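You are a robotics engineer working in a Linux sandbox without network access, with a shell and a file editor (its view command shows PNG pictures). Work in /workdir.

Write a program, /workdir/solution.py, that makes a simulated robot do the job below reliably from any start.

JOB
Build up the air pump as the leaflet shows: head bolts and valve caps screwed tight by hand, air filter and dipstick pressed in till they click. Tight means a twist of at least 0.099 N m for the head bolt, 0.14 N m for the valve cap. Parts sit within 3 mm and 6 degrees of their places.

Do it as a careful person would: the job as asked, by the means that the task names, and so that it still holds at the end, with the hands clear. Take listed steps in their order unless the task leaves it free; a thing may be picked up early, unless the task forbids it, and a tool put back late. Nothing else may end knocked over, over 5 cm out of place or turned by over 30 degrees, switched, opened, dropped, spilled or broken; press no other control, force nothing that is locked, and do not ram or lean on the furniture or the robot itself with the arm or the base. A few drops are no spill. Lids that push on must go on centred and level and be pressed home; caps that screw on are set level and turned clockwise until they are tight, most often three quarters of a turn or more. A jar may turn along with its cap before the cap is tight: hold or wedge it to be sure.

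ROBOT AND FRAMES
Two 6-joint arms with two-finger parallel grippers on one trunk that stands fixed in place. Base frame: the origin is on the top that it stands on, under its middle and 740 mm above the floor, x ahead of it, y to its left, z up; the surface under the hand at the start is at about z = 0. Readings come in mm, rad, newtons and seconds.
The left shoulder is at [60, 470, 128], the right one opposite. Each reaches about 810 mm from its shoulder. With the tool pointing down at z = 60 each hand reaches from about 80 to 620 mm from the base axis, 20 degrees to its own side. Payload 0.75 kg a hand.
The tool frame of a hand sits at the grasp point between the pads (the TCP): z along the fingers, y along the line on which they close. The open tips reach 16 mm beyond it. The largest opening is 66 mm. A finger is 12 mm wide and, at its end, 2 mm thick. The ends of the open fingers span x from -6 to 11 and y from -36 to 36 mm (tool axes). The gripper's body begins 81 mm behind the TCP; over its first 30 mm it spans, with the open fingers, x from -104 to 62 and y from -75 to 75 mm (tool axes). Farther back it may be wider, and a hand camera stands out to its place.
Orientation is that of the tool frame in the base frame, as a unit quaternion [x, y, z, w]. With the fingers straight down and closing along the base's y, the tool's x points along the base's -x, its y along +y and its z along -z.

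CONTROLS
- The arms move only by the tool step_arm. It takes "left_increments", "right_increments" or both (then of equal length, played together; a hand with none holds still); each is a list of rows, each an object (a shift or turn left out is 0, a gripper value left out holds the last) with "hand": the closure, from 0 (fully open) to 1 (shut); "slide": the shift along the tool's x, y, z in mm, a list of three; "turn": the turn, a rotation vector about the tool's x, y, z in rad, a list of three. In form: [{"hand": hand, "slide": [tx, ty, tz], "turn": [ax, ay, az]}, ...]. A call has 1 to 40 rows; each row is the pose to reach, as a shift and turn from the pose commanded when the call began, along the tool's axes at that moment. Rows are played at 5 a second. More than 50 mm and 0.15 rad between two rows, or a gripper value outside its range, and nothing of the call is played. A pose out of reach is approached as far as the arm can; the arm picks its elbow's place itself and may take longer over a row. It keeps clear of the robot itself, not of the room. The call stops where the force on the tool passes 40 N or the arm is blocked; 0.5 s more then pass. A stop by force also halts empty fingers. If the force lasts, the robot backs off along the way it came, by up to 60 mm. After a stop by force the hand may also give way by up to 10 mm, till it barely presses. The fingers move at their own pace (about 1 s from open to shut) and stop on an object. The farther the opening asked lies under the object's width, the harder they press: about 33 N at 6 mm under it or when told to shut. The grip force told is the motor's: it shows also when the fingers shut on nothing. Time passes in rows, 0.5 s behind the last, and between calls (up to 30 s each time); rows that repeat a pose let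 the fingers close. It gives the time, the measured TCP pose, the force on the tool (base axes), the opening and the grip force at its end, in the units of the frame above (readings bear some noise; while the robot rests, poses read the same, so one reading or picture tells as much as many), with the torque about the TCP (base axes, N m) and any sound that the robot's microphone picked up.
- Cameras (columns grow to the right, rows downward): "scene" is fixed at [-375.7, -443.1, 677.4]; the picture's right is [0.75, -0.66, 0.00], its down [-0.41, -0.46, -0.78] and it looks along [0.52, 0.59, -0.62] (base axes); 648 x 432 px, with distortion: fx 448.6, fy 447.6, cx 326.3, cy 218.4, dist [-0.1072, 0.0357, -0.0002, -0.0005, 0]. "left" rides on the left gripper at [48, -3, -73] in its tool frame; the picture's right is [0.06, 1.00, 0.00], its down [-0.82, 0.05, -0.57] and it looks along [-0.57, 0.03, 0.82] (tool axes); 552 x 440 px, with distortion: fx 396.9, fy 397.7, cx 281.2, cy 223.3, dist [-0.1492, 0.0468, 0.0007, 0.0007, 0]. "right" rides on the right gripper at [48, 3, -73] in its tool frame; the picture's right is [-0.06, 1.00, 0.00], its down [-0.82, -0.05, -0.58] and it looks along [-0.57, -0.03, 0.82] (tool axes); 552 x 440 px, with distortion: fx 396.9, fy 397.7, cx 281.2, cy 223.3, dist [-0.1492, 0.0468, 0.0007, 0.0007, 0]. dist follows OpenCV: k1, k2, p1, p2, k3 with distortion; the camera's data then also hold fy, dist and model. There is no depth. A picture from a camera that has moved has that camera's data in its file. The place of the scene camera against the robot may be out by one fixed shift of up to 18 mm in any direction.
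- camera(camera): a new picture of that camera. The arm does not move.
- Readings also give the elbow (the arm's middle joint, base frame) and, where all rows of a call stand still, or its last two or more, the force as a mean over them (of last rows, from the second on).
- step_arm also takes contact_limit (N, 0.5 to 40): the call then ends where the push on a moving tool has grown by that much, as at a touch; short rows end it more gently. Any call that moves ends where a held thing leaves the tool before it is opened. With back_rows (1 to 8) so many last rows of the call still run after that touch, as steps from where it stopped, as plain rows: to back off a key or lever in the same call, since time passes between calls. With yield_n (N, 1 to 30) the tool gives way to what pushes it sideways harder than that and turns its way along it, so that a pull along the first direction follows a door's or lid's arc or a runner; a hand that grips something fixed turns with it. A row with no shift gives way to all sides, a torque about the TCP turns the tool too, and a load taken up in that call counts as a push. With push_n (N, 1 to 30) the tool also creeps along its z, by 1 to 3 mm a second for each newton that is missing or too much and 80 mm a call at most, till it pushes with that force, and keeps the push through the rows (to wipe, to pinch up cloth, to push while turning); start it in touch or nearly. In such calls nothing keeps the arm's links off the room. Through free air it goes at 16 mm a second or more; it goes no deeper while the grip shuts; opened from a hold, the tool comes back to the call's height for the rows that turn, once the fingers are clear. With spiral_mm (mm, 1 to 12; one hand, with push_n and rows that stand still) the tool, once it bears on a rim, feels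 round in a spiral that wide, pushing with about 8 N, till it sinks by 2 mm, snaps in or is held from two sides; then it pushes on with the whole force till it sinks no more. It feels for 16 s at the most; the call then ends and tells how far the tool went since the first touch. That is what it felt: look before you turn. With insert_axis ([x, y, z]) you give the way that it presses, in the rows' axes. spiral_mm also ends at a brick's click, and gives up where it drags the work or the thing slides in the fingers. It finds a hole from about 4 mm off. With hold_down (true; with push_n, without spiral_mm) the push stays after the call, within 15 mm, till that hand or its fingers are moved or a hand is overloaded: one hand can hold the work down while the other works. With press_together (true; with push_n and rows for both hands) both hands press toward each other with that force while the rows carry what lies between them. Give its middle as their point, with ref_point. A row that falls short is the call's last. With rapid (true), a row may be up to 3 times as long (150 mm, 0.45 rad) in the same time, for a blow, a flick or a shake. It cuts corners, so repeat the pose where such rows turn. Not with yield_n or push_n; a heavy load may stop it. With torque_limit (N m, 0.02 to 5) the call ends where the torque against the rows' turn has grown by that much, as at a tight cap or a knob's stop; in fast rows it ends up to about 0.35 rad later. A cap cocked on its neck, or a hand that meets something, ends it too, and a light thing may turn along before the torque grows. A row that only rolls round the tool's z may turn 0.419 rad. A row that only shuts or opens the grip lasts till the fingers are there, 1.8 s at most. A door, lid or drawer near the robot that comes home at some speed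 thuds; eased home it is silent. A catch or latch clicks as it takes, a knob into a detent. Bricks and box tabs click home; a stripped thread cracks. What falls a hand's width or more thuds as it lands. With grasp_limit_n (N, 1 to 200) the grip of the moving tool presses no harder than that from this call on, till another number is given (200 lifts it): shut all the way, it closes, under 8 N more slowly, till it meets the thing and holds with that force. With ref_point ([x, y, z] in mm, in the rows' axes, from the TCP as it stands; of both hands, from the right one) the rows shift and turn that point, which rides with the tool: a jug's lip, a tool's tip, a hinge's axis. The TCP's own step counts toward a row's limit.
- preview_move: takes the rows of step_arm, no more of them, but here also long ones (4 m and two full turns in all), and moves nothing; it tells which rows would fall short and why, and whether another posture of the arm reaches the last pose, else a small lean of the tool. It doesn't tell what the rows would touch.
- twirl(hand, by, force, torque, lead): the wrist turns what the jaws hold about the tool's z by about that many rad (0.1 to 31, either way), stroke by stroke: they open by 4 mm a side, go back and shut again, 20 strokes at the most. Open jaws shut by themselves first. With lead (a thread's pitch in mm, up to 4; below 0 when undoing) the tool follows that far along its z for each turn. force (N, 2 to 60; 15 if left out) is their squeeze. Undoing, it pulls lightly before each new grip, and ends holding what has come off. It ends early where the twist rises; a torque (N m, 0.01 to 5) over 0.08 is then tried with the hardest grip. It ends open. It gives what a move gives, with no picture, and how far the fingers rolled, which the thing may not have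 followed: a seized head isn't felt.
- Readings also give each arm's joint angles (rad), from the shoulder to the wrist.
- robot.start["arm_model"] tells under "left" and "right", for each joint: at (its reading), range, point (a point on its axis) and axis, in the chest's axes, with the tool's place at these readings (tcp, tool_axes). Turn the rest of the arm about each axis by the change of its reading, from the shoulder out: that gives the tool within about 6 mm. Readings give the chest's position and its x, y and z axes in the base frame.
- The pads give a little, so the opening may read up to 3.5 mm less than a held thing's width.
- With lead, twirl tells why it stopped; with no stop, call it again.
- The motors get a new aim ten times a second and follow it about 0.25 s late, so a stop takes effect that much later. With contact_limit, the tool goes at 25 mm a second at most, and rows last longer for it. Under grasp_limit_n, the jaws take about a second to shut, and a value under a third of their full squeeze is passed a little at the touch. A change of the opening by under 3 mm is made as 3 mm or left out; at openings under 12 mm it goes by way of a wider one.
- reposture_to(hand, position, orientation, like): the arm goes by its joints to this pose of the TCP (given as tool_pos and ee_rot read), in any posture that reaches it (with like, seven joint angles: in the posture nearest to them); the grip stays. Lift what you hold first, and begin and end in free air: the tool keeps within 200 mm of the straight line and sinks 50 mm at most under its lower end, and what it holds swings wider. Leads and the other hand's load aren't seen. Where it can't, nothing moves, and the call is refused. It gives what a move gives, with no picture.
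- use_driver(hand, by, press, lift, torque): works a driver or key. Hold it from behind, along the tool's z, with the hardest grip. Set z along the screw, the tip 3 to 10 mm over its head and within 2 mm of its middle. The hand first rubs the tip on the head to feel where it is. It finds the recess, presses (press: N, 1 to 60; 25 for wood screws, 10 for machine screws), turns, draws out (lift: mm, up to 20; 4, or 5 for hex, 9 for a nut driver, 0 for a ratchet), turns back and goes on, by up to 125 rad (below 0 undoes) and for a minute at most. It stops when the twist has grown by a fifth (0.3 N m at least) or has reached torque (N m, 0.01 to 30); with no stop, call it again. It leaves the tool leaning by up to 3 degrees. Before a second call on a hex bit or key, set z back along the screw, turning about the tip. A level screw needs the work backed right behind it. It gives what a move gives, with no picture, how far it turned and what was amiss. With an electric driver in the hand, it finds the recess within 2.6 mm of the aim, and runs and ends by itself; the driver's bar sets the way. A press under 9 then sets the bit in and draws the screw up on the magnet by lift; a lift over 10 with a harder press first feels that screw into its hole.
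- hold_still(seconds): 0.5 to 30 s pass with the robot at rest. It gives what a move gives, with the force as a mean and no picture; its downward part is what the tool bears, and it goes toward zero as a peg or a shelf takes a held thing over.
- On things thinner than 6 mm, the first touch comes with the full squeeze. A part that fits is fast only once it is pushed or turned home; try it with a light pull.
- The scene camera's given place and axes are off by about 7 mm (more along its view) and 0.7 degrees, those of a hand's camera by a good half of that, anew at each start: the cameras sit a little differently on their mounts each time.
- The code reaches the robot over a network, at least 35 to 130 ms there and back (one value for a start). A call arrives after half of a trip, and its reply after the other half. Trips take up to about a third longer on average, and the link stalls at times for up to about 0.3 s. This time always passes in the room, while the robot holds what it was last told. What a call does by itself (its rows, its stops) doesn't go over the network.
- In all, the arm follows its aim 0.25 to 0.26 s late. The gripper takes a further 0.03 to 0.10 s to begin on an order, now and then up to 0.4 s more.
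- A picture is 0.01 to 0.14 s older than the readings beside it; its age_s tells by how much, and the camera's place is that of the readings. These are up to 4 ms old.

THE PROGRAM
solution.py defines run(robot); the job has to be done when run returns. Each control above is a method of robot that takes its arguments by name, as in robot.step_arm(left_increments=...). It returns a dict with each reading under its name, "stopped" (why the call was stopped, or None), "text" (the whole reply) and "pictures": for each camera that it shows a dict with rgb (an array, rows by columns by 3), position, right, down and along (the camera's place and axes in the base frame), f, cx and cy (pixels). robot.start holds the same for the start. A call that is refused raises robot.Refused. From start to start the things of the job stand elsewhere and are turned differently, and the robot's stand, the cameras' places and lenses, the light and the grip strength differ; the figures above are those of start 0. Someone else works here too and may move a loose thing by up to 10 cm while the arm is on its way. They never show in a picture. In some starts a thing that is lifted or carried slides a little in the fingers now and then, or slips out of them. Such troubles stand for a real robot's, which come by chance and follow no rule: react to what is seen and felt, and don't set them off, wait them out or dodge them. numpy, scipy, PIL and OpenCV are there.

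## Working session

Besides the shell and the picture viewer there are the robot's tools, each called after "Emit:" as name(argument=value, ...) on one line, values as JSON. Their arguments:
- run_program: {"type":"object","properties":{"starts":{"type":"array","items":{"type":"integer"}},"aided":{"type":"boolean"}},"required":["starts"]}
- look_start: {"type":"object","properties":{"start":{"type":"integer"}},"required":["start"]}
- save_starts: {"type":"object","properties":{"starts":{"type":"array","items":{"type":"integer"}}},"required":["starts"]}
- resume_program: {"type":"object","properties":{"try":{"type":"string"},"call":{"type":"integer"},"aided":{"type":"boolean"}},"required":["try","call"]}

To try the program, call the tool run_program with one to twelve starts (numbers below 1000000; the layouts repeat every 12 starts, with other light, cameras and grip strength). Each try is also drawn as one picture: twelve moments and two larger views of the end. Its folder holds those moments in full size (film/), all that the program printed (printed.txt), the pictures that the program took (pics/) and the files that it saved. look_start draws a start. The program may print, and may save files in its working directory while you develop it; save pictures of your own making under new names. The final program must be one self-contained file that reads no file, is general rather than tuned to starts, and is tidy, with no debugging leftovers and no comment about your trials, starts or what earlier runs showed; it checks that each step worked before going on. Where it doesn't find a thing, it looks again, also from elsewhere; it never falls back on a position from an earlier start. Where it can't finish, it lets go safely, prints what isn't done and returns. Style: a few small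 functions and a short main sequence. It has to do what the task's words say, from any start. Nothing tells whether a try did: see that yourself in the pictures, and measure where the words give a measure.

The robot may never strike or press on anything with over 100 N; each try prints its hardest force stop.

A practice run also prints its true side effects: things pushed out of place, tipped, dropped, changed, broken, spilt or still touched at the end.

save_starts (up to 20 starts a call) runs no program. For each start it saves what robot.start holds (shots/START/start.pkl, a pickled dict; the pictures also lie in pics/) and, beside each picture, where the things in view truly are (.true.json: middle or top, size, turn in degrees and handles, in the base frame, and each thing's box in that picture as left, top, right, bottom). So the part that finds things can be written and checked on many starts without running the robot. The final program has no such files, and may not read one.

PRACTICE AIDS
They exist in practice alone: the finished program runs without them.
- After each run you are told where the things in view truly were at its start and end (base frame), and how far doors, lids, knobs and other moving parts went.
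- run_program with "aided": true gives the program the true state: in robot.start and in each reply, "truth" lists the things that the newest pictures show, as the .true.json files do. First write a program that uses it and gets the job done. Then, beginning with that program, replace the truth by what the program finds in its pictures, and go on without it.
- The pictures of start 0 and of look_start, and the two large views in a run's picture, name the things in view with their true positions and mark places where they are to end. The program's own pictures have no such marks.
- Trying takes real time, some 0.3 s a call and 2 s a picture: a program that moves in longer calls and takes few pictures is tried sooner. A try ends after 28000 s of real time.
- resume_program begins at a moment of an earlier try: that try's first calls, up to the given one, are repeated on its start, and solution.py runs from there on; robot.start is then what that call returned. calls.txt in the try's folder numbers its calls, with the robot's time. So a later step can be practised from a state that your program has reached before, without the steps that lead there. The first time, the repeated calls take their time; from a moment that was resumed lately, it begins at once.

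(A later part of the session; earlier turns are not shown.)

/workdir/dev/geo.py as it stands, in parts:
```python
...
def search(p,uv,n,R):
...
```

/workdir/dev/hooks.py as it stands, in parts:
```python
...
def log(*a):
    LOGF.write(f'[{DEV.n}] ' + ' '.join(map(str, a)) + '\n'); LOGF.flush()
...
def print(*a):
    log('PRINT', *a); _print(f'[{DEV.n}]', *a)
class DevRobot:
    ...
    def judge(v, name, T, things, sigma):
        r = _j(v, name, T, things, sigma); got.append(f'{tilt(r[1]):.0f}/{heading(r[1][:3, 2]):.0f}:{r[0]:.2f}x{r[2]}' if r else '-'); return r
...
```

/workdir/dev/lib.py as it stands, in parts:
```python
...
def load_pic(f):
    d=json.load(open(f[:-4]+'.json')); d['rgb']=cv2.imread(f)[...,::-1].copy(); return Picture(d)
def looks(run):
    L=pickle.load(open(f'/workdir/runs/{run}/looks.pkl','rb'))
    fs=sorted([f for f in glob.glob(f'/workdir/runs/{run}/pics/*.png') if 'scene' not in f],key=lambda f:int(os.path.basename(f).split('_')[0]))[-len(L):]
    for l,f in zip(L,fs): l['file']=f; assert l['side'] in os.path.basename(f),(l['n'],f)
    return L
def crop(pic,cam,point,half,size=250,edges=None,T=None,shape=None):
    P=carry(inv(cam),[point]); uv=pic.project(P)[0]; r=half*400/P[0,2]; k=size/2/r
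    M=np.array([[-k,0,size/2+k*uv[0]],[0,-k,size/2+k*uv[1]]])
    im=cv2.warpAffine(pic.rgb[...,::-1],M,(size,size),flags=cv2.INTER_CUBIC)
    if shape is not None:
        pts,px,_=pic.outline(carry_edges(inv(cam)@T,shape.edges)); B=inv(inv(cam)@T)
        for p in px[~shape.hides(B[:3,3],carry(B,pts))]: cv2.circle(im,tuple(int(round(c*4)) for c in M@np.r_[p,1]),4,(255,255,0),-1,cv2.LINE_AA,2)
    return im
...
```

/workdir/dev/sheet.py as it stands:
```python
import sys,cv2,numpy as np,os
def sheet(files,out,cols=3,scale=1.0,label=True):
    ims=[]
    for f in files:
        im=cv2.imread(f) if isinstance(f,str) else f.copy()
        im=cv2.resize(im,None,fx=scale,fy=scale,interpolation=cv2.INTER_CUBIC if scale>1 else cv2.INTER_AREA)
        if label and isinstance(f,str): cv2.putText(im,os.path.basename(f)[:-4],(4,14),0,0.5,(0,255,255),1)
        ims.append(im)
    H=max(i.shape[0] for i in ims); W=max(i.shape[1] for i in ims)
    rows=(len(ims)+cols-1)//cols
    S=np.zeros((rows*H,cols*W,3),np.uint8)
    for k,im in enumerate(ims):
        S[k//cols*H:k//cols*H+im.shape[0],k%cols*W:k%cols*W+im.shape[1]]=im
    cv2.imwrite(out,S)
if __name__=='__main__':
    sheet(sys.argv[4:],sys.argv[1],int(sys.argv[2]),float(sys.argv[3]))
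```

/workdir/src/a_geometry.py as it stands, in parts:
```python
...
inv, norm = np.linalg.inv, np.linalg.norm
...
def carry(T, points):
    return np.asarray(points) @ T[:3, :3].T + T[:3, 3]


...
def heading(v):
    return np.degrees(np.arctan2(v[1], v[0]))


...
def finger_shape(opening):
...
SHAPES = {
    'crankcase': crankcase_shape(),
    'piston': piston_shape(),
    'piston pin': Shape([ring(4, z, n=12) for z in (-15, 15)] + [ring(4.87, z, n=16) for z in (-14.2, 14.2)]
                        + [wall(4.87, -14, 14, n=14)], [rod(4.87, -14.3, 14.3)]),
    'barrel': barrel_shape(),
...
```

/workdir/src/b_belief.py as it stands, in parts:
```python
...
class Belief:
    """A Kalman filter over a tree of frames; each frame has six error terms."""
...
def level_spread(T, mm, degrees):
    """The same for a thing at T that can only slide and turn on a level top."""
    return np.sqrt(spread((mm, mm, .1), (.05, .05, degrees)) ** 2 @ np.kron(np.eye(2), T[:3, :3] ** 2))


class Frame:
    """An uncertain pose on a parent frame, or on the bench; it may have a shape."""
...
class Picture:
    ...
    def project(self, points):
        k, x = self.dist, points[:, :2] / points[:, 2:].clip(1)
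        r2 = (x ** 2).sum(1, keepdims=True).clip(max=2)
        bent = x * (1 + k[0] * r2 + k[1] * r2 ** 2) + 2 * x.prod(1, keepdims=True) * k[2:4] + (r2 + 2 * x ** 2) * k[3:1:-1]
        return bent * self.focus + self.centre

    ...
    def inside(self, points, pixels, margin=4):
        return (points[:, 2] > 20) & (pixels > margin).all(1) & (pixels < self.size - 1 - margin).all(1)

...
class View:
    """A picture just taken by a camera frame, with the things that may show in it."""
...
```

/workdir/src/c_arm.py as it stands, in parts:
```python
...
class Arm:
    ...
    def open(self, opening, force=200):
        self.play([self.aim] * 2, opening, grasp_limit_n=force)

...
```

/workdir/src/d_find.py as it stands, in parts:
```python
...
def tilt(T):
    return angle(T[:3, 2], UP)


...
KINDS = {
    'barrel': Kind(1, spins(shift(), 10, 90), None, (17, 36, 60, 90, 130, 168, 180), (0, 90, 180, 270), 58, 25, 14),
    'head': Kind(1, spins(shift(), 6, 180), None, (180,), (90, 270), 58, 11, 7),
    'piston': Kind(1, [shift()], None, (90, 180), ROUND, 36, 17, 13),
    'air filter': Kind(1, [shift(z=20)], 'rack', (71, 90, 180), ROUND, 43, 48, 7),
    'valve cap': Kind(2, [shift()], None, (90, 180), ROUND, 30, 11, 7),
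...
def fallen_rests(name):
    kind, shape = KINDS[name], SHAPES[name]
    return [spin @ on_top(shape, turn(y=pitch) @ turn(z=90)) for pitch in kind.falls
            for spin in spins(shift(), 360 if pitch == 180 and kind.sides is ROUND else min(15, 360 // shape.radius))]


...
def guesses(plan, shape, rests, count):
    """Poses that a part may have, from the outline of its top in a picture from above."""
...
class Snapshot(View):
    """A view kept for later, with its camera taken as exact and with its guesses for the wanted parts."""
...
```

```bash
cd /workdir; awk -F'[][]' '$2>=963 && $2<=1025' runs/038_start0/log.txt | cut -c1-220; cat runs/038_start0/printed.txt | tail; awk -F'[][]' '$2>=667 && $2<=710' runs/038_start0/log.txt | cut -c1-200
```

```text
[963] r 1 tcp [  73.01 -449.98  255.79] z [-0.41  1.39] yaw 30 lag [1.30 1.31 4.45] F [-1.00 -1.00 -2.00] M 0.01 w 65.9 0.1
[963] NOCHOICE left 16
[964] preview right hand would fall short: row 5, 6, 7 (row 5: the arm would meet the robot's body; short by 82.0 mm and 0.0 rad; no c
[965] preview right hand would fall short: row 6, 7, 8 (row 6: the arm would meet the robot's body; short by 83.0 mm and 0.0 rad; no c
[966] preview right hand would fall short: row 6 (row 6: the arm would meet the robot's body; short by 77.0 mm and 0.0 rad; another po
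[967] preview right hand would fall short: row 7 (row 7: the arm would meet the robot's body; short by 62.0 mm and 0.0 rad; another po
[972] preview right hand would fall short: row 10 (row 10: the arm would meet the robot's body; short by 7.0 mm and 0.0 rad; another p
[975] preview right hand would fall short: row 7 (row 7: the arm would meet the robot's body; short by 11.0 mm and 0.0 rad; another po
[979] CHOICE right ['2.7/48/40', '7.9/43/40', '12.1/-78/40', '15.0/-78/40', '2.1/96/40', '2.0/-82/35']
[982] r 22 tcp [  -7.67 -382.47  123.06] z [  4.33 -34.25] yaw 97 lag [-1.39  1.06 -1.09] F [1.00 1.00 2.00] M -0.01 w 65.9 0.1
[983] r 9 tcp [ -14.61 -376.45   63.56] z [  8.92 -35.91] yaw 104 lag [-1.83  1.18 -2.24] F [-1.00  0.00  1.00] M -0.00 w 65.9 0.1
[984]   track loose piston pin 0.63 moved [-0.30 -1.00  0.07] at [ 146.78 -357.32    4.89] r[89.50 11.17 11.17]
[986] r 3 tcp [ -11.80 -392.36   38.94] z [  9.15 -35.87] yaw 104 lag [-0.05 -1.93 -0.58] F [0.00 2.00 2.00] M 0.01 w 65.9 0.0
[987]   track loose piston pin 0.68 moved [-0.15 -0.31 -0.06] at [ 146.74 -357.43    4.89] r[89.49 11.19 11.19]
[988] r 2 tcp [ -11.31 -393.87   37.87] z [  9.10 -35.92] yaw 104 lag [-0.45 -0.23  0.52] F [-0.00  2.00  0.00] M -0.01 w 22.2 0.1
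[989] r 3 tcp [ -10.90 -392.50   28.73] z [  9.13 -35.63] yaw 104 lag [-0.65 -1.70 -0.60] F [-0.00  2.00  2.00] M -0.00 w 22.2 0.1
[990] r 3 tcp [ -11.32 -393.33   23.34] z [  9.08 -35.66] yaw 104 lag [-0.74 -2.01 -1.33] F [0.00 2.00 3.00] M -0.03 w 22.2 0.1
[991] r 3 tcp [ -11.23 -394.55   18.36] z [  9.13 -35.56] yaw 104 lag [-1.09 -1.43 -0.32] F [0.00 1.00 3.00] M -0.05 w 22.2 0.1
[992] r 3 tcp [ -11.65 -394.47   15.86] z [  9.16 -35.57] yaw 104 lag [-0.99 -1.53 -0.82] F [0.00 1.00 3.00] M -0.00 w 22.2 0.0
[993] r 3 tcp [ -11.63 -394.45   15.57] z [  9.05 -35.51] yaw 104 lag [-1.04 -1.53 -3.19] F [-0.00 -7.00 23.00] M -0.04 w 22.2 0.2
[994] r 2 tcp [ -11.22 -394.43   15.09] z [  9.03 -35.33] yaw 104 lag [-1.49 -1.53 -5.08] F [ -2.00 -13.00  36.00] M 0.00 w 22.2 0.1
[995] TEXT step_arm {} stops so far: 1, the hardest at 71 N | stopped in row 2 (right hand): the force on the tool passed its limit at 71 N (the readings are from after the stop); the commanded pose is now the measured o
[995] r 2 tcp [ -11.31 -394.02   14.71] z [  8.97 -35.25] yaw 104 lag [0.00 0.00 0.00] F [-2.00 -2.00 10.00] M -0.00 w 22.2 0.1
[996]   track loose piston pin 0.61 moved [-0.04 -0.05  0.03] at [ 146.73 -357.44    4.89] r[89.49 11.21 11.21]
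[997] r 1 tcp [ -11.28 -393.98   14.77] z [  8.91 -35.27] yaw 104 lag [-0.51 -0.89 -0.89] F [-1.00 -4.00  4.00] M 0.04 w 22.2 0.2
[998] r 1 tcp [ -11.21 -393.85   15.83] z [  9.07 -35.57] yaw 104 lag [-1.11 -1.54 -2.96] F [ -1.00 -10.00  17.00] M 0.06 w 22.2 0.0
[999] r 1 tcp [ -11.10 -393.82   15.74] z [  8.94 -35.54] yaw 104 lag [-1.76 -2.08 -4.57] F [  0.00 -10.00  32.00] M -0.03 w 22.2 0.2
[1000] r 1 tcp [ -11.00 -393.84   15.05] z [  9.10 -35.38] yaw 104 lag [-2.49 -2.65 -5.52] F [ -0.00 -12.00  39.00] M -0.09 w 22.2 0.1
[1001] r 1 tcp [ -11.09 -393.62   14.96] z [  9.02 -35.33] yaw 104 lag [-3.08 -3.40 -6.58] F [ 0.00 -1.00  6.00] M -0.03 w 22.2 0.0
[1002] r 1 tcp [ -11.09 -393.72   14.96] z [  9.02 -35.33] yaw 104 lag [-3.71 -4.00 -7.68] F [-0.00 -4.00 15.00] M -0.04 w 22.2 0.2
[1003] r 2 tcp [ -11.21 -393.74   14.96] z [  9.12 -35.33] yaw 104 lag [-3.61 -4.00 -7.68] F [ 1.00 -4.00 16.00] M -0.00 w 8.9 12.9
[1004] r 3 piston pin [  -8.41 -406.35   12.91] z [ 14.03 -55.55] yaw 104 lag [0.20 0.40 2.10] F [-1.00 -1.00 -2.00] M -0.00 w 8.9 13.5
[1005] r 3 piston pin [  -8.69 -405.48   21.41] z [ 14.10 -55.54] yaw 104 lag [ 0.51 -0.15  2.38] F [ 0.00  0.00 -3.00] M -0.01 w 8.9 13.4
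[1006] r 3 piston pin [  -8.69 -405.09   26.30] z [ 14.07 -55.54] yaw 104 lag [ 0.69 -0.56  2.91] F [-1.00 -1.00 -4.00] M -0.04 w 8.9 13.4
[1007] r 3 piston pin [  -8.59 -405.68   30.38] z [ 14.16 -55.52] yaw 104 lag [ 0.77 -0.20  2.81] F [-0.00 -1.00 -4.00] M -0.02 w 8.9 13.3
[1008] r 3 piston pin [  -8.35 -406.08   34.05] z [ 14.30 -55.49] yaw 105 lag [0.69 0.20 3.11] F [-0.00  0.00 -3.00] M 0.04 w 8.9 13.1
[1009] r 1 piston pin [  -8.02 -405.45   35.23] z [ 14.29 -55.49] yaw 105 lag [ 0.39 -0.33  3.01] F [-0.00 -0.00 -3.00] M 0.02 w 8.9 13.6
[1012] r 22 piston pin [  10.23 -384.90  150.63] z [-43.39 -37.42] yaw 41 lag [ 0.67  1.68 -0.64] F [-3.00 -3.00 -1.00] M -0.02 w 8.9 13.1
[1013] r 22 piston pin [  43.54 -348.87   43.13] z [-49.26  29.26] yaw -31 lag [ 0.82  0.38 -2.38] F [1.00 1.00 2.00] M 0.01 w 8.9 13.1
[1014] r 1 piston pin [  43.01 -348.85   36.70] z [-49.27  29.25] yaw -31 lag [ 1.33  0.34 -1.68] F [1.00 1.00 2.00] M 0.00 w 8.9 13.4
[1015]   track held piston pin 0.71 moved [ 1.07 -0.95 -0.28] at [ 1.87 -0.27 14.93] r[-38.90  38.84 -83.58]
[1016] r 4 piston pin [  44.65 -349.61   24.85] z [-49.37  29.09] yaw -30 lag [-0.02  0.62 -0.22] F [1.00 0.00 2.00] M 0.01 w 8.9 13.4
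[1017] r 2 piston pin [  42.81 -349.18   20.59] z [-49.65  28.61] yaw -30 lag [1.43 0.86 0.52] F [0.00 0.00 2.00] M 0.01 w 8.9 13.6
[1018] r 1 piston pin [  42.18 -348.49   20.27] z [-49.63  28.64] yaw -30 lag [2.99 0.52 0.40] F [-2.00 -1.00  0.00] M 0.01 w 8.9 13.1
[1019] r 1 piston pin [  43.55 -348.23   19.34] z [-49.76  28.41] yaw -29 lag [3.09 0.07 1.07] F [-2.00 -2.00  1.00] M -0.00 w 8.9 13.1
[1020] r 1 piston pin [  44.13 -348.09   19.57] z [-49.61  28.68] yaw -30 lag [ 3.06 -0.37  1.27] F [-2.00 -2.00 -2.00] M 0.01 w 8.9 13.3
[1021] r 3 piston pin [  46.46 -348.59   14.64] z [-49.58  28.72] yaw -30 lag [-2.20  0.22 -1.18] F [0.00 0.00 1.00] M -0.01 w 8.9 12.6
[1022] r 3 piston pin [  46.60 -348.31   10.89] z [-49.42  29.00] yaw -30 lag [-3.35 -0.08 -1.50] F [2.00 0.00 2.00] M 0.02 w 8.9 13.7
[1023] r 3 piston pin [  44.85 -348.92    8.43] z [-49.36  29.10] yaw -30 lag [-2.77  0.51 -2.12] F [2.00 0.00 2.00] M -0.01 w 8.9 14.0
[1024] r 3 piston pin [  45.17 -348.66    5.29] z [-49.35  29.13] yaw -30 lag [-3.24  0.26 -2.04] F [ 1.00 -0.00  4.00] M 0.01 w 8.9 13.1
[1025] r 1 piston pin [  45.07 -348.52    4.94] z [-49.31  29.18] yaw -30 lag [-3.51  0.20 -2.51] F [ 1.00 -2.00 11.00] M 0.02 w 8.9 13.2
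[577] start_pin: the piston pin was dropped on purpose
[724] start_pin: the piston pin lay awkwardly
[826] start_pin: the piston pin lay awkwardly
[859] start_pin: the piston pin is not where it was
[1047] start_pin: the piston pin lay awkwardly
[1133] start_pin: the piston pin lay awkwardly
line 1196, in take
    raise Trouble(f'the {part.name} lay awkwardly')
<run_path>.Trouble: the piston pin lay awkwardly

[667] r 1 tcp [  73.72 -448.95  256.73] z [-0.48  1.28] yaw 30 lag [0.18 0.16 3.46] F [-2.00 -0.00 -3.00] M -0.02 w 65.9 0.1
[667] NOCHOICE left 16
[667] NOCHOICE right 1008
[667] NOCHOICE left 1008
[673] CHOICE right ['8.8/-87/5', '15.0/-87/5', '15.0/10/25', '15.0/10/25', '10.8/-78/40', '8.7/101/35']
[675] r 19 tcp [ -91.29 -157.42   69.23] z [-4.06 -1.48] yaw 4 lag [-4.45  2.89  3.92] F [ 0.00 -4.00 -1.00] M 0.00 w 65.9 0.0
[676]   track loose piston pin 0.70 moved [-0.13  0.71 -0.13] at [  52.51 -106.54    4.88] r[89.97  2.64  2.64]
[678] r 3 tcp [ -97.88 -153.78   44.35] z [-4.87 -0.19] yaw 3 lag [-0.30 -1.13 -0.76] F [-0.00  0.00  2.00] M 0.02 w 65.9 0.0
[679]   track loose piston pin 0.68 moved [-0.04  0.02 -0.15] at [  52.51 -106.54    4.88] r[89.97  2.59  2.59]
[680] r 2 tcp [ -98.14 -154.57   43.28] z [-4.98 -0.30] yaw 3 lag [ 0.00 -0.33  0.44] F [0.00 2.00 1.00] M 0.02 w 42.0 0.1
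[681] r 3 tcp [ -97.91 -153.01   35.97] z [-4.84  0.04] yaw 3 lag [-0.10 -1.50 -2.61] F [0.00 1.00 2.00] M 0.03 w 42.0 0.2
[682] r 3 tcp [ -98.81 -153.01   28.76] z [-5.02  0.04] yaw 3 lag [ 0.85 -2.18 -2.40] F [-0.00  0.00  2.00] M 0.02 w 42.0 0.1
[683] r 3 tcp [ -98.86 -154.37   24.83] z [-5.00  0.04] yaw 3 lag [ 1.14 -1.55 -2.60] F [0.00 2.00 2.00] M 0.02 w 42.0 0.1
[684] r 3 tcp [ -98.57 -155.24   21.26] z [-4.99 -0.42] yaw 3 lag [ 1.06 -0.65 -2.10] F [0.00 1.00 2.00] M -0.06 w 42.0 0.1
[685] r 3 tcp [ -98.52 -154.32   18.76] z [-4.98 -0.30] yaw 3 lag [ 1.10 -1.29 -2.57] F [-0.00  1.00  1.00] M 0.00 w 42.0 0.0
[686]   track loose piston pin 0.69 moved [ 0.03  0.34 -0.07] at [  52.51 -106.53    4.87] r[89.97  2.56  2.56]
[687] r 2 tcp [ -98.55 -156.21   17.01] z [-4.96 -0.39] yaw 3 lag [-0.06  1.45  1.55] F [-0.00  1.00  6.00] M 0.00 w 29.3 12.3
[688] r 3 piston pin [-103.20 -155.92   13.48] z [  2.92 -57.23] yaw 3 lag [ 0.20 -0.60  1.40] F [-1.00  0.00 -3.00] M 0.04 w 29.3 12.4
[689] r 3 piston pin [-103.57 -156.29   22.00] z [  3.10 -57.22] yaw 3 lag [ 0.46 -0.50  1.45] F [-0.00  1.00 -3.00] M 0.02 w 29.3 12.2
[690] r 3 piston pin [-103.59 -154.90   28.57] z [  3.10 -57.22] yaw 3 lag [ 0.71 -1.80  0.11] F [ 0.00  1.00 -3.00] M -0.03 w 29.3 12.1
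[691] r 3 piston pin [-103.75 -156.21   31.97] z [  3.12 -57.21] yaw 3 lag [ 1.08 -1.27  0.71] F [ 0.00  1.00 -4.00] M -0.03 w 29.3 12.5
[692] r 2 piston pin [-103.51 -156.87   34.25] z [  3.26 -57.21] yaw 4 lag [ 1.14 -0.67  1.51] F [-0.00 -1.00 -4.00] M -0.00 w 29.3 13.0
[693] r 1 piston pin [-103.62 -156.98   35.44] z [  3.15 -57.21] yaw 3 lag [ 1.45 -0.50  1.13] F [-0.00  0.00 -3.00] M -0.02 w 29.3 12.9
[696] r 22 piston pin [  35.67 -337.62   99.59] z [ 48.14 -31.08] yaw 57 lag [ 1.19 -1.71 -2.24] F [1.00 2.00 1.00] M 0.00 w 29.3 12.6
[697] r 7 piston pin [  42.75 -346.71   37.83] z [ 49.61 -28.68] yaw 60 lag [ 1.23 -1.81 -2.87] F [-0.00  1.00  3.00] M -0.00 w 29.3 12.4
[698]   track held piston pin 0.62 moved [0.33 0.10 0.52] at [ 2.79 -0.23 12.14] r[   5.00  124.38 -124.29]
[699] r 5 piston pin [  44.46 -347.09   25.52] z [ 49.44 -28.96] yaw 60 lag [-0.33 -1.50 -0.57] F [1.00 1.00 2.00] M 0.04 w 29.3 12.2
[700] r 2 piston pin [  43.97 -348.38   21.20] z [ 49.56 -28.76] yaw 61 lag [ 0.13 -1.49 -0.23] F [0.00 1.00 2.00] M 0.07 w 29.3 12.6
[701] r 1 piston pin [  45.07 -350.25   19.71] z [ 49.16 -29.43] yaw 60 lag [-1.03  0.15  0.23] F [ 0.00 -0.00  2.00] M -0.01 w 29.3 12.6
[702] r 1 piston pin [  43.68 -349.02   19.42] z [ 49.52 -28.83] yaw 60 lag [-0.35  0.01  0.62] F [-1.00 -0.00  1.00] M 0.03 w 29.3 13.1
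[703] r 3 piston pin [  43.97 -348.70   13.87] z [ 49.67 -28.56] yaw 61 lag [ 0.14 -0.55 -0.45] F [1.00 1.00 3.00] M 0.05 w 29.3 12.8
[704] r 3 piston pin [  44.56 -348.40   10.10] z [ 49.61 -28.67] yaw 61 lag [-0.24 -1.05 -0.48] F [ 0.00 -1.00  2.00] M 0.04 w 29.3 13.2
[705] r 3 piston pin [  44.81 -348.62    8.07] z [ 49.64 -28.63] yaw 61 lag [-0.50 -0.98 -1.48] F [1.00 0.00 2.00] M 0.05 w 29.3 12.4
[706] r 3 piston pin [  44.93 -348.15    6.97] z [ 49.56 -28.77] yaw 61 lag [-0.71 -1.59 -3.38] F [-5.00 -8.00 21.00] M 0.05 w 29.3 12.8
[707] r 1 piston pin [  44.80 -347.04    7.61] z [ 49.87 -28.21] yaw 61 lag [ 0.20 -1.10 -0.60] F [-1.00  1.00 -2.00] M 0.05 w 29.3 12.2
[708] r 1 tcp [  43.40 -348.81   20.07] z [12.18 21.51] yaw 61 lag [-0.10 -0.50 -0.30] F [-1.00 -1.00 -2.00] M 0.07 w 29.3 12.5
[709] r 2 tcp [  43.28 -347.68   20.69] z [12.15 21.84] yaw 62 lag [ 0.10 -1.70 -0.90] F [-1.00  1.00 -3.00] M 0.04 w 41.2 0.1
[710] r 8 tcp [  41.18 -347.04   64.70] z [11.76 22.01] yaw 62 lag [ 0.00 -0.50  0.70] F [ 2.00  0.00 -4.00] M -0.03 w 41.2 0.0
```

```bash
cd /workdir; cat > dev/forces.py <<'E'
import sys,re,glob,collections,numpy as np
mx=collections.defaultdict(list)
for d in sorted(glob.glob('/workdir/runs/'+sys.argv[1]+'*')):
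    step=None; cur=collections.defaultdict(float)
    for l in open(d+'/log.txt'):
        m=re.search(r'=== step (\d+) (\w+)',l)
        if m: step=m.group(2); continue
        m=re.match(r'\[\d+\] ([lr]) (\d+) ([a-z ]+) \[.*F \[([^\]]*)\]',l)
        if m:
            F=np.array(m.group(4).split(),float); k=(step,m.group(3)); cur[k]=max(cur[k],np.linalg.norm(F))
    for k,v in cur.items(): mx[k].append(int(v))
for k,v in mx.items(): print(k,v)
E
python3 dev/forces.py 030; grep -h "hardest" runs/030*/log.txt | cut -c1-200 | grep -v torque_limit| head
```

```text
(None, 'tcp') [9, 7, 7, 9, 8, 10, 7, 8, 8, 8, 8, 8]
('fit_piston', 'tcp') [7, 8, 7, 6, 8, 6, 7, 7, 10, 8, 7, 7]
('fit_piston', 'piston') [15, 18, 20, 18, 16, 15, 12, 24, 17, 15, 12]
('start_pin', 'tcp') [5, 5, 7, 4, 5, 6, 7, 5, 6, 6, 6]
('start_pin', 'piston pin') [6, 6, 6, 6, 6, 6, 6, 5, 7, 5]
('push_pin', 'tcp') [5, 6, 4, 5, 5, 5, 6, 7, 6, 5]
('fit_barrel', 'tcp') [5, 8, 9, 7, 6, 6, 5, 12, 7, 5]
('fit_barrel', 'barrel') [16, 12, 13, 17, 16, 14, 18, 15, 18, 17]
('fit_head', 'tcp') [13, 7, 6, 6, 7, 7, 6, 7, 5, 6]
('fit_head', 'head') [11, 12, 11, 13, 11, 14, 14, 14, 13, 14]
('set_bolt', 'tcp') [16, 9, 6, 10, 12, 8, 8, 9, 10, 8]
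('set_bolt', 'head bolt') [13, 12, 9, 13, 13, 13, 13, 12, 13, 13]
('screw_bolt', 'tcp') [14, 13, 12, 13, 13, 14, 13, 12, 13, 11]
('fit_valve', 'tcp') [8, 8, 8, 7, 11, 12, 8, 8, 7, 10]
('fit_valve', 'valve') [10, 13, 8, 14, 10, 17, 10, 10, 11, 12]
('fit_spring', 'tcp') [10, 9, 8, 7, 8, 8, 8, 10, 9]
('fit_spring', 'valve spring') [10, 13, 16, 12, 10, 10, 12, 13, 11]
('set_cap', 'tcp') [14, 7, 8, 8, 8, 8, 8, 15]
('set_cap', 'valve cap') [13, 13, 13, 14, 14, 14, 32, 15]
('screw_cap', 'tcp') [11, 12, 12, 13, 12, 11, 13]
('fit_filter', 'tcp') [8, 8, 10, 10, 10, 6, 6]
('fit_filter', 'air filter') [18, 18, 18, 18, 19, 15, 20]
('fit_dipstick', 'tcp') [5, 6, 7, 7, 4, 4, 9]
('fit_dipstick', 'dipstick') [24, 26, 23, 36, 29, 24, 27]
[1743] TEXT step_arm {} stops so far: 1, the hardest at 43 N | stopped in row 4 (left hand): the force on the tool passed its limit at 43 N (the readings are from after the stop); the commanded pose i
[1835] TEXT step_arm {} heard: snap | stops so far: 1, the hardest at 43 N
[1907] TEXT step_arm {} stops so far: 1, the hardest at 44 N | stopped in row 3 (right hand): the force on the tool passed its limit at 44 N (the readings are from after the stop); the commanded pose 
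```

```bash
cd /workdir; cat dev/lib.py dev/st.py dev/scan.py; cat dev/z.py; ls dev; ls runs/038_start0 | head -30; ls runs/038_start0/pics | head -5; df -h /workdir | tail -1
```

```text
import sys,pickle,json,glob,time,os
for _f in sorted(glob.glob('/workdir/src/*.py')): exec(compile(open(_f).read(),_f,'exec'))
np.set_printoptions(linewidth=200,precision=2,suppress=True)
sys.path.insert(0,'/workdir/dev')
from sheet import sheet
def load_pic(f):
    d=json.load(open(f[:-4]+'.json')); d['rgb']=cv2.imread(f)[...,::-1].copy(); return Picture(d)
def looks(run):
    L=pickle.load(open(f'/workdir/runs/{run}/looks.pkl','rb'))
    fs=sorted([f for f in glob.glob(f'/workdir/runs/{run}/pics/*.png') if 'scene' not in f],key=lambda f:int(os.path.basename(f).split('_')[0]))[-len(L):]
    for l,f in zip(L,fs): l['file']=f; assert l['side'] in os.path.basename(f),(l['n'],f)
    return L
def crop(pic,cam,point,half,size=250,edges=None,T=None,shape=None):
    P=carry(inv(cam),[point]); uv=pic.project(P)[0]; r=half*400/P[0,2]; k=size/2/r
    M=np.array([[-k,0,size/2+k*uv[0]],[0,-k,size/2+k*uv[1]]])
    im=cv2.warpAffine(pic.rgb[...,::-1],M,(size,size),flags=cv2.INTER_CUBIC)
    if shape is not None:
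        pts,px,_=pic.outline(carry_edges(inv(cam)@T,shape.edges)); B=inv(inv(cam)@T)
        for p in px[~shape.hides(B[:3,3],carry(B,pts))]: cv2.circle(im,tuple(int(round(c*4)) for c in M@np.r_[p,1]),4,(255,255,0),-1,cv2.LINE_AA,2)
    return im
def overlay(l,names=None,k=1):
    pic=load_pic(l['file']); im=cv2.resize(pic.rgb[...,::-1],None,fx=k,fy=k,interpolation=cv2.INTER_CUBIC)
    for n,T in l['things']:
        sh=SHAPES.get(n) if n else finger_shape(l['opening'])
        if not len(sh.edges) or (names is not None and n not in names): continue
        R=inv(l['cam'])@T; pts,px,_=pic.outline(carry_edges(R,sh.edges)); ok=pic.inside(pts,px)&~sh.hides(inv(R)[:3,3],carry(inv(R),pts))
        for p in px[ok]: cv2.circle(im,tuple(int(round(c)) for c in ((p+.5)*k-.5)*4),3,(255,255,0),-1,cv2.LINE_AA,2)
    cv2.putText(im,str(l['n']),(3,14),0,.5,(0,255,255)); return im
def zoom(l,name,half,size=300,near=None,gamma=1):
    c=[T for n,T in l['things'] if n==name]
    T=min(c,key=lambda T:norm(T[:3,3]-(l['tool'][:3,3] if near is None else near)))
    pic=load_pic(l['file']); pic.rgb=(255*(pic.rgb/255)**gamma).astype(np.uint8)
    im=crop(pic,l['cam'],carry(T,SHAPES[name].middle),half,size,T=T,shape=SHAPES[name]); cv2.putText(im,str(l['n']),(3,14),0,.5,(0,255,255)); return im
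import os,sys,builtins
os.chdir('/tmp')
S={'__name__':'sol'}
exec(open('/workdir/solution.py').read(),S)
class _D: n=0; bench=None
S['DEV']=_D; S['log']=lambda *a:None
globals().update({k:v for k,v in S.items() if not k.startswith('__') and k!='print'})
def state(run,call):
    import glob
    b=Upk(open(glob.glob(f'/workdir/runs/{run}/state_{call}_*.pkl')[0],'rb')).load(); _D.bench=b; return b
exec(open('/workdir/dev/lib.py').read())
def fitted(run,name,n,sig=(1.5,3)):
    l=[l for l in looks(run) if l['n']==n][0]; cam=l['cam']
    T=min([T for k,T in l['things'] if k==name],key=lambda T:angle(T[:3,3]-cam[:3,3],cam[:3,2]-.2*cam[:3,1]))
    b=Belief(); v=View(load_pic(l['file']),Frame(b,None,cam),[]); p=Frame(b,None,T,spread(*sig),name)
    m,ch,cov=v.fit(p); return v,p,p.locate(ch)[0],m
def prof(v,p,T,edges):
    _,_,px,nr=v.shown(p,inv(v.camera.pose)@T,edges)
    if len(px)<6: return 0
    at=px[:,None].astype(np.float32); gx=cv2.remap(v.picture.gx,at,None,1)[:,0]; gy=cv2.remap(v.picture.gy,at,None,1)[:,0]
    return np.median(norm(gx*nr[:,:1]+gy*nr[:,1:],axis=1))
def peaks(xs,ys):
    ys=np.array(ys); return ' '.join(f'{xs[i]:.1f}({ys[i]:.0f})' for i in range(1,len(ys)-1) if ys[i]>ys[i-1] and ys[i]>=ys[i+1] and ys[i]>1.5)
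exec(open('/workdir/dev/lib.py').read())
# z.py run name half lo hi [gamma]   (name '-' = whole pictures)
run,name,half,lo,hi=sys.argv[1:6]; L=[l for l in looks(run) if int(lo)<=l['n']<=int(hi)]
if name=='-': sheet([overlay(l) for l in L],'/workdir/v/s.png',min(len(L),4),float(half))
else: sheet([zoom(l,name,float(half),gamma=float(sys.argv[6]) if len(sys.argv)>6 else 1) for l in L if any(n==name for n,_ in l['things'])],'/workdir/v/s.png',min(len(L),6))
G.json
G2.json
an1.py
an2.py
b1.pkl
b2.pkl
build.py
bundle.py
cal.py
cmp.py
ed.py
ex_base.py
ex_kin.py
extra.py
extra_bolts.py
extra_press.py
extra_small.py
f1.pkl
forces.py
g.sh
geo.py
hooks.py
lib.py
m1.py
m2.py
m3.py
m4.py
scan.py
selfrows.pkl
sheet.py
st.py
t1.py
t10.py
t11.py
t12.py
t13.py
t14.py
t15.py
t16.py
t17.py
t18.py
t19.py
t2.py
t20.py
t21.py
t22.py
t23.py
t24.py
t25.py
t26.py
t27.py
t3.py
t4.py
t5.py
t6.py
t7.py
t8.py
t9.py
tune.py
z.py
zz.py
calls.txt
film
film.png
log.txt
looks.pkl
pics
printed.txt
solution.py
state_535_1.pkl
state_70_0.pkl
085_left.json
085_left.png
092_right.json
092_right.png
096_right.json
/dev/vda        252G  4.6G   77G   6% /
```

```bash
cd /workdir; cat > dev/t28.py <<'E'
exec(open('/workdir/dev/lib.py').read())
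# recall of a fallen part in overviews: run name lo hi x y
run,name,lo,hi,x,y=sys.argv[1:7]; P=np.array([float(x),float(y)])
class FB: pass
ims=[]
for l in [l for l in looks(run) if int(lo)<=l['n']<=int(hi)]:
    b=Belief(); pic=load_pic(l['file']); cam=Frame(b,None,l['cam'])
    p=carry(inv(l['cam']),[(*P,10)])
    if not pic.inside(p,pic.project(p),20)[0]: continue
    things=[Frame(b,None,T,name=n) for n,T in l['things'] if n]
    f=Frame(b,None,l['tool']); f.shape=finger_shape(l['opening'])
    t0=time.time()
    v=Snapshot(View(pic,cam,things+[f]),{name:KINDS[name].rests+fallen_rests(name)})
    out=[]
    for k,T in enumerate(v.guesses[name]):
        d=norm(carry(T,SHAPES[name].middle)[:2]-P)
        r=v.judge(name,T,things,level_spread(T,3,4))
        out.append(f"{'*' if d<20 else ''}{r[0] if r else 0:.2f}"+(f"(d{d:.0f} t{tilt(T):.0f} h{heading(T[:3,2]):.0f})" if d<20 else ''))
    print(l['n'],f'{time.time()-t0:.1f}s',' '.join(out))
    ims.append(crop(pic,l['cam'],(*P,10),45,250))
sheet(ims,'/workdir/v/s.png',min(len(ims),6))
E
python3 dev/t28.py 038_start0 piston 161 328 -11 161
```

```text
171 0.7s 0.00 0.26 0.00 0.27 0.27 0.29 0.00 0.00 0.00 0.00
175 0.6s 0.00 0.23 0.00 0.25 0.00 0.00 0.27 0.00 0.17 0.00
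205 0.7s 0.29 *0.38(d4 t0 h0) 0.00 0.00 0.26 0.26 0.00 0.00 0.18 0.20
209 0.6s 0.00 0.00 0.16 0.00 0.00 0.00 0.00 0.00 0.23 0.00
213 0.6s 0.00 0.00 0.00 0.00 0.00 0.00 0.17 0.00 0.16 0.00
257 0.6s 0.00 0.00 0.22 *0.30(d6 t180 h0) 0.00 0.00 0.00 0.26 0.00 0.00
261 0.5s 0.00 0.00 0.31 0.00 0.00 0.00 0.00 0.00 0.00 0.00
308 0.7s 0.00 0.00 0.30 0.25 0.00 0.19 *0.32(d4 t180 h0) 0.00 0.00 0.00
312 0.7s 0.16 0.00 *0.47(d11 t90 h120) *0.24(d3 t180 h0) 0.26 0.17 0.00 0.16 0.36 0.23
316 0.5s 0.00 0.00 0.00 0.00 0.00 0.00 0.00 0.15 0.00 0.00
320 0.6s 0.00 0.00 0.00 0.00 0.00 0.00 0.00 0.00 0.28 *0.53(d8 t90 h135)
328 0.7s 0.00 0.00 0.00 0.00 0.00 0.00 0.21 *0.37(d5 t180 h0) 0.00 0.19
```

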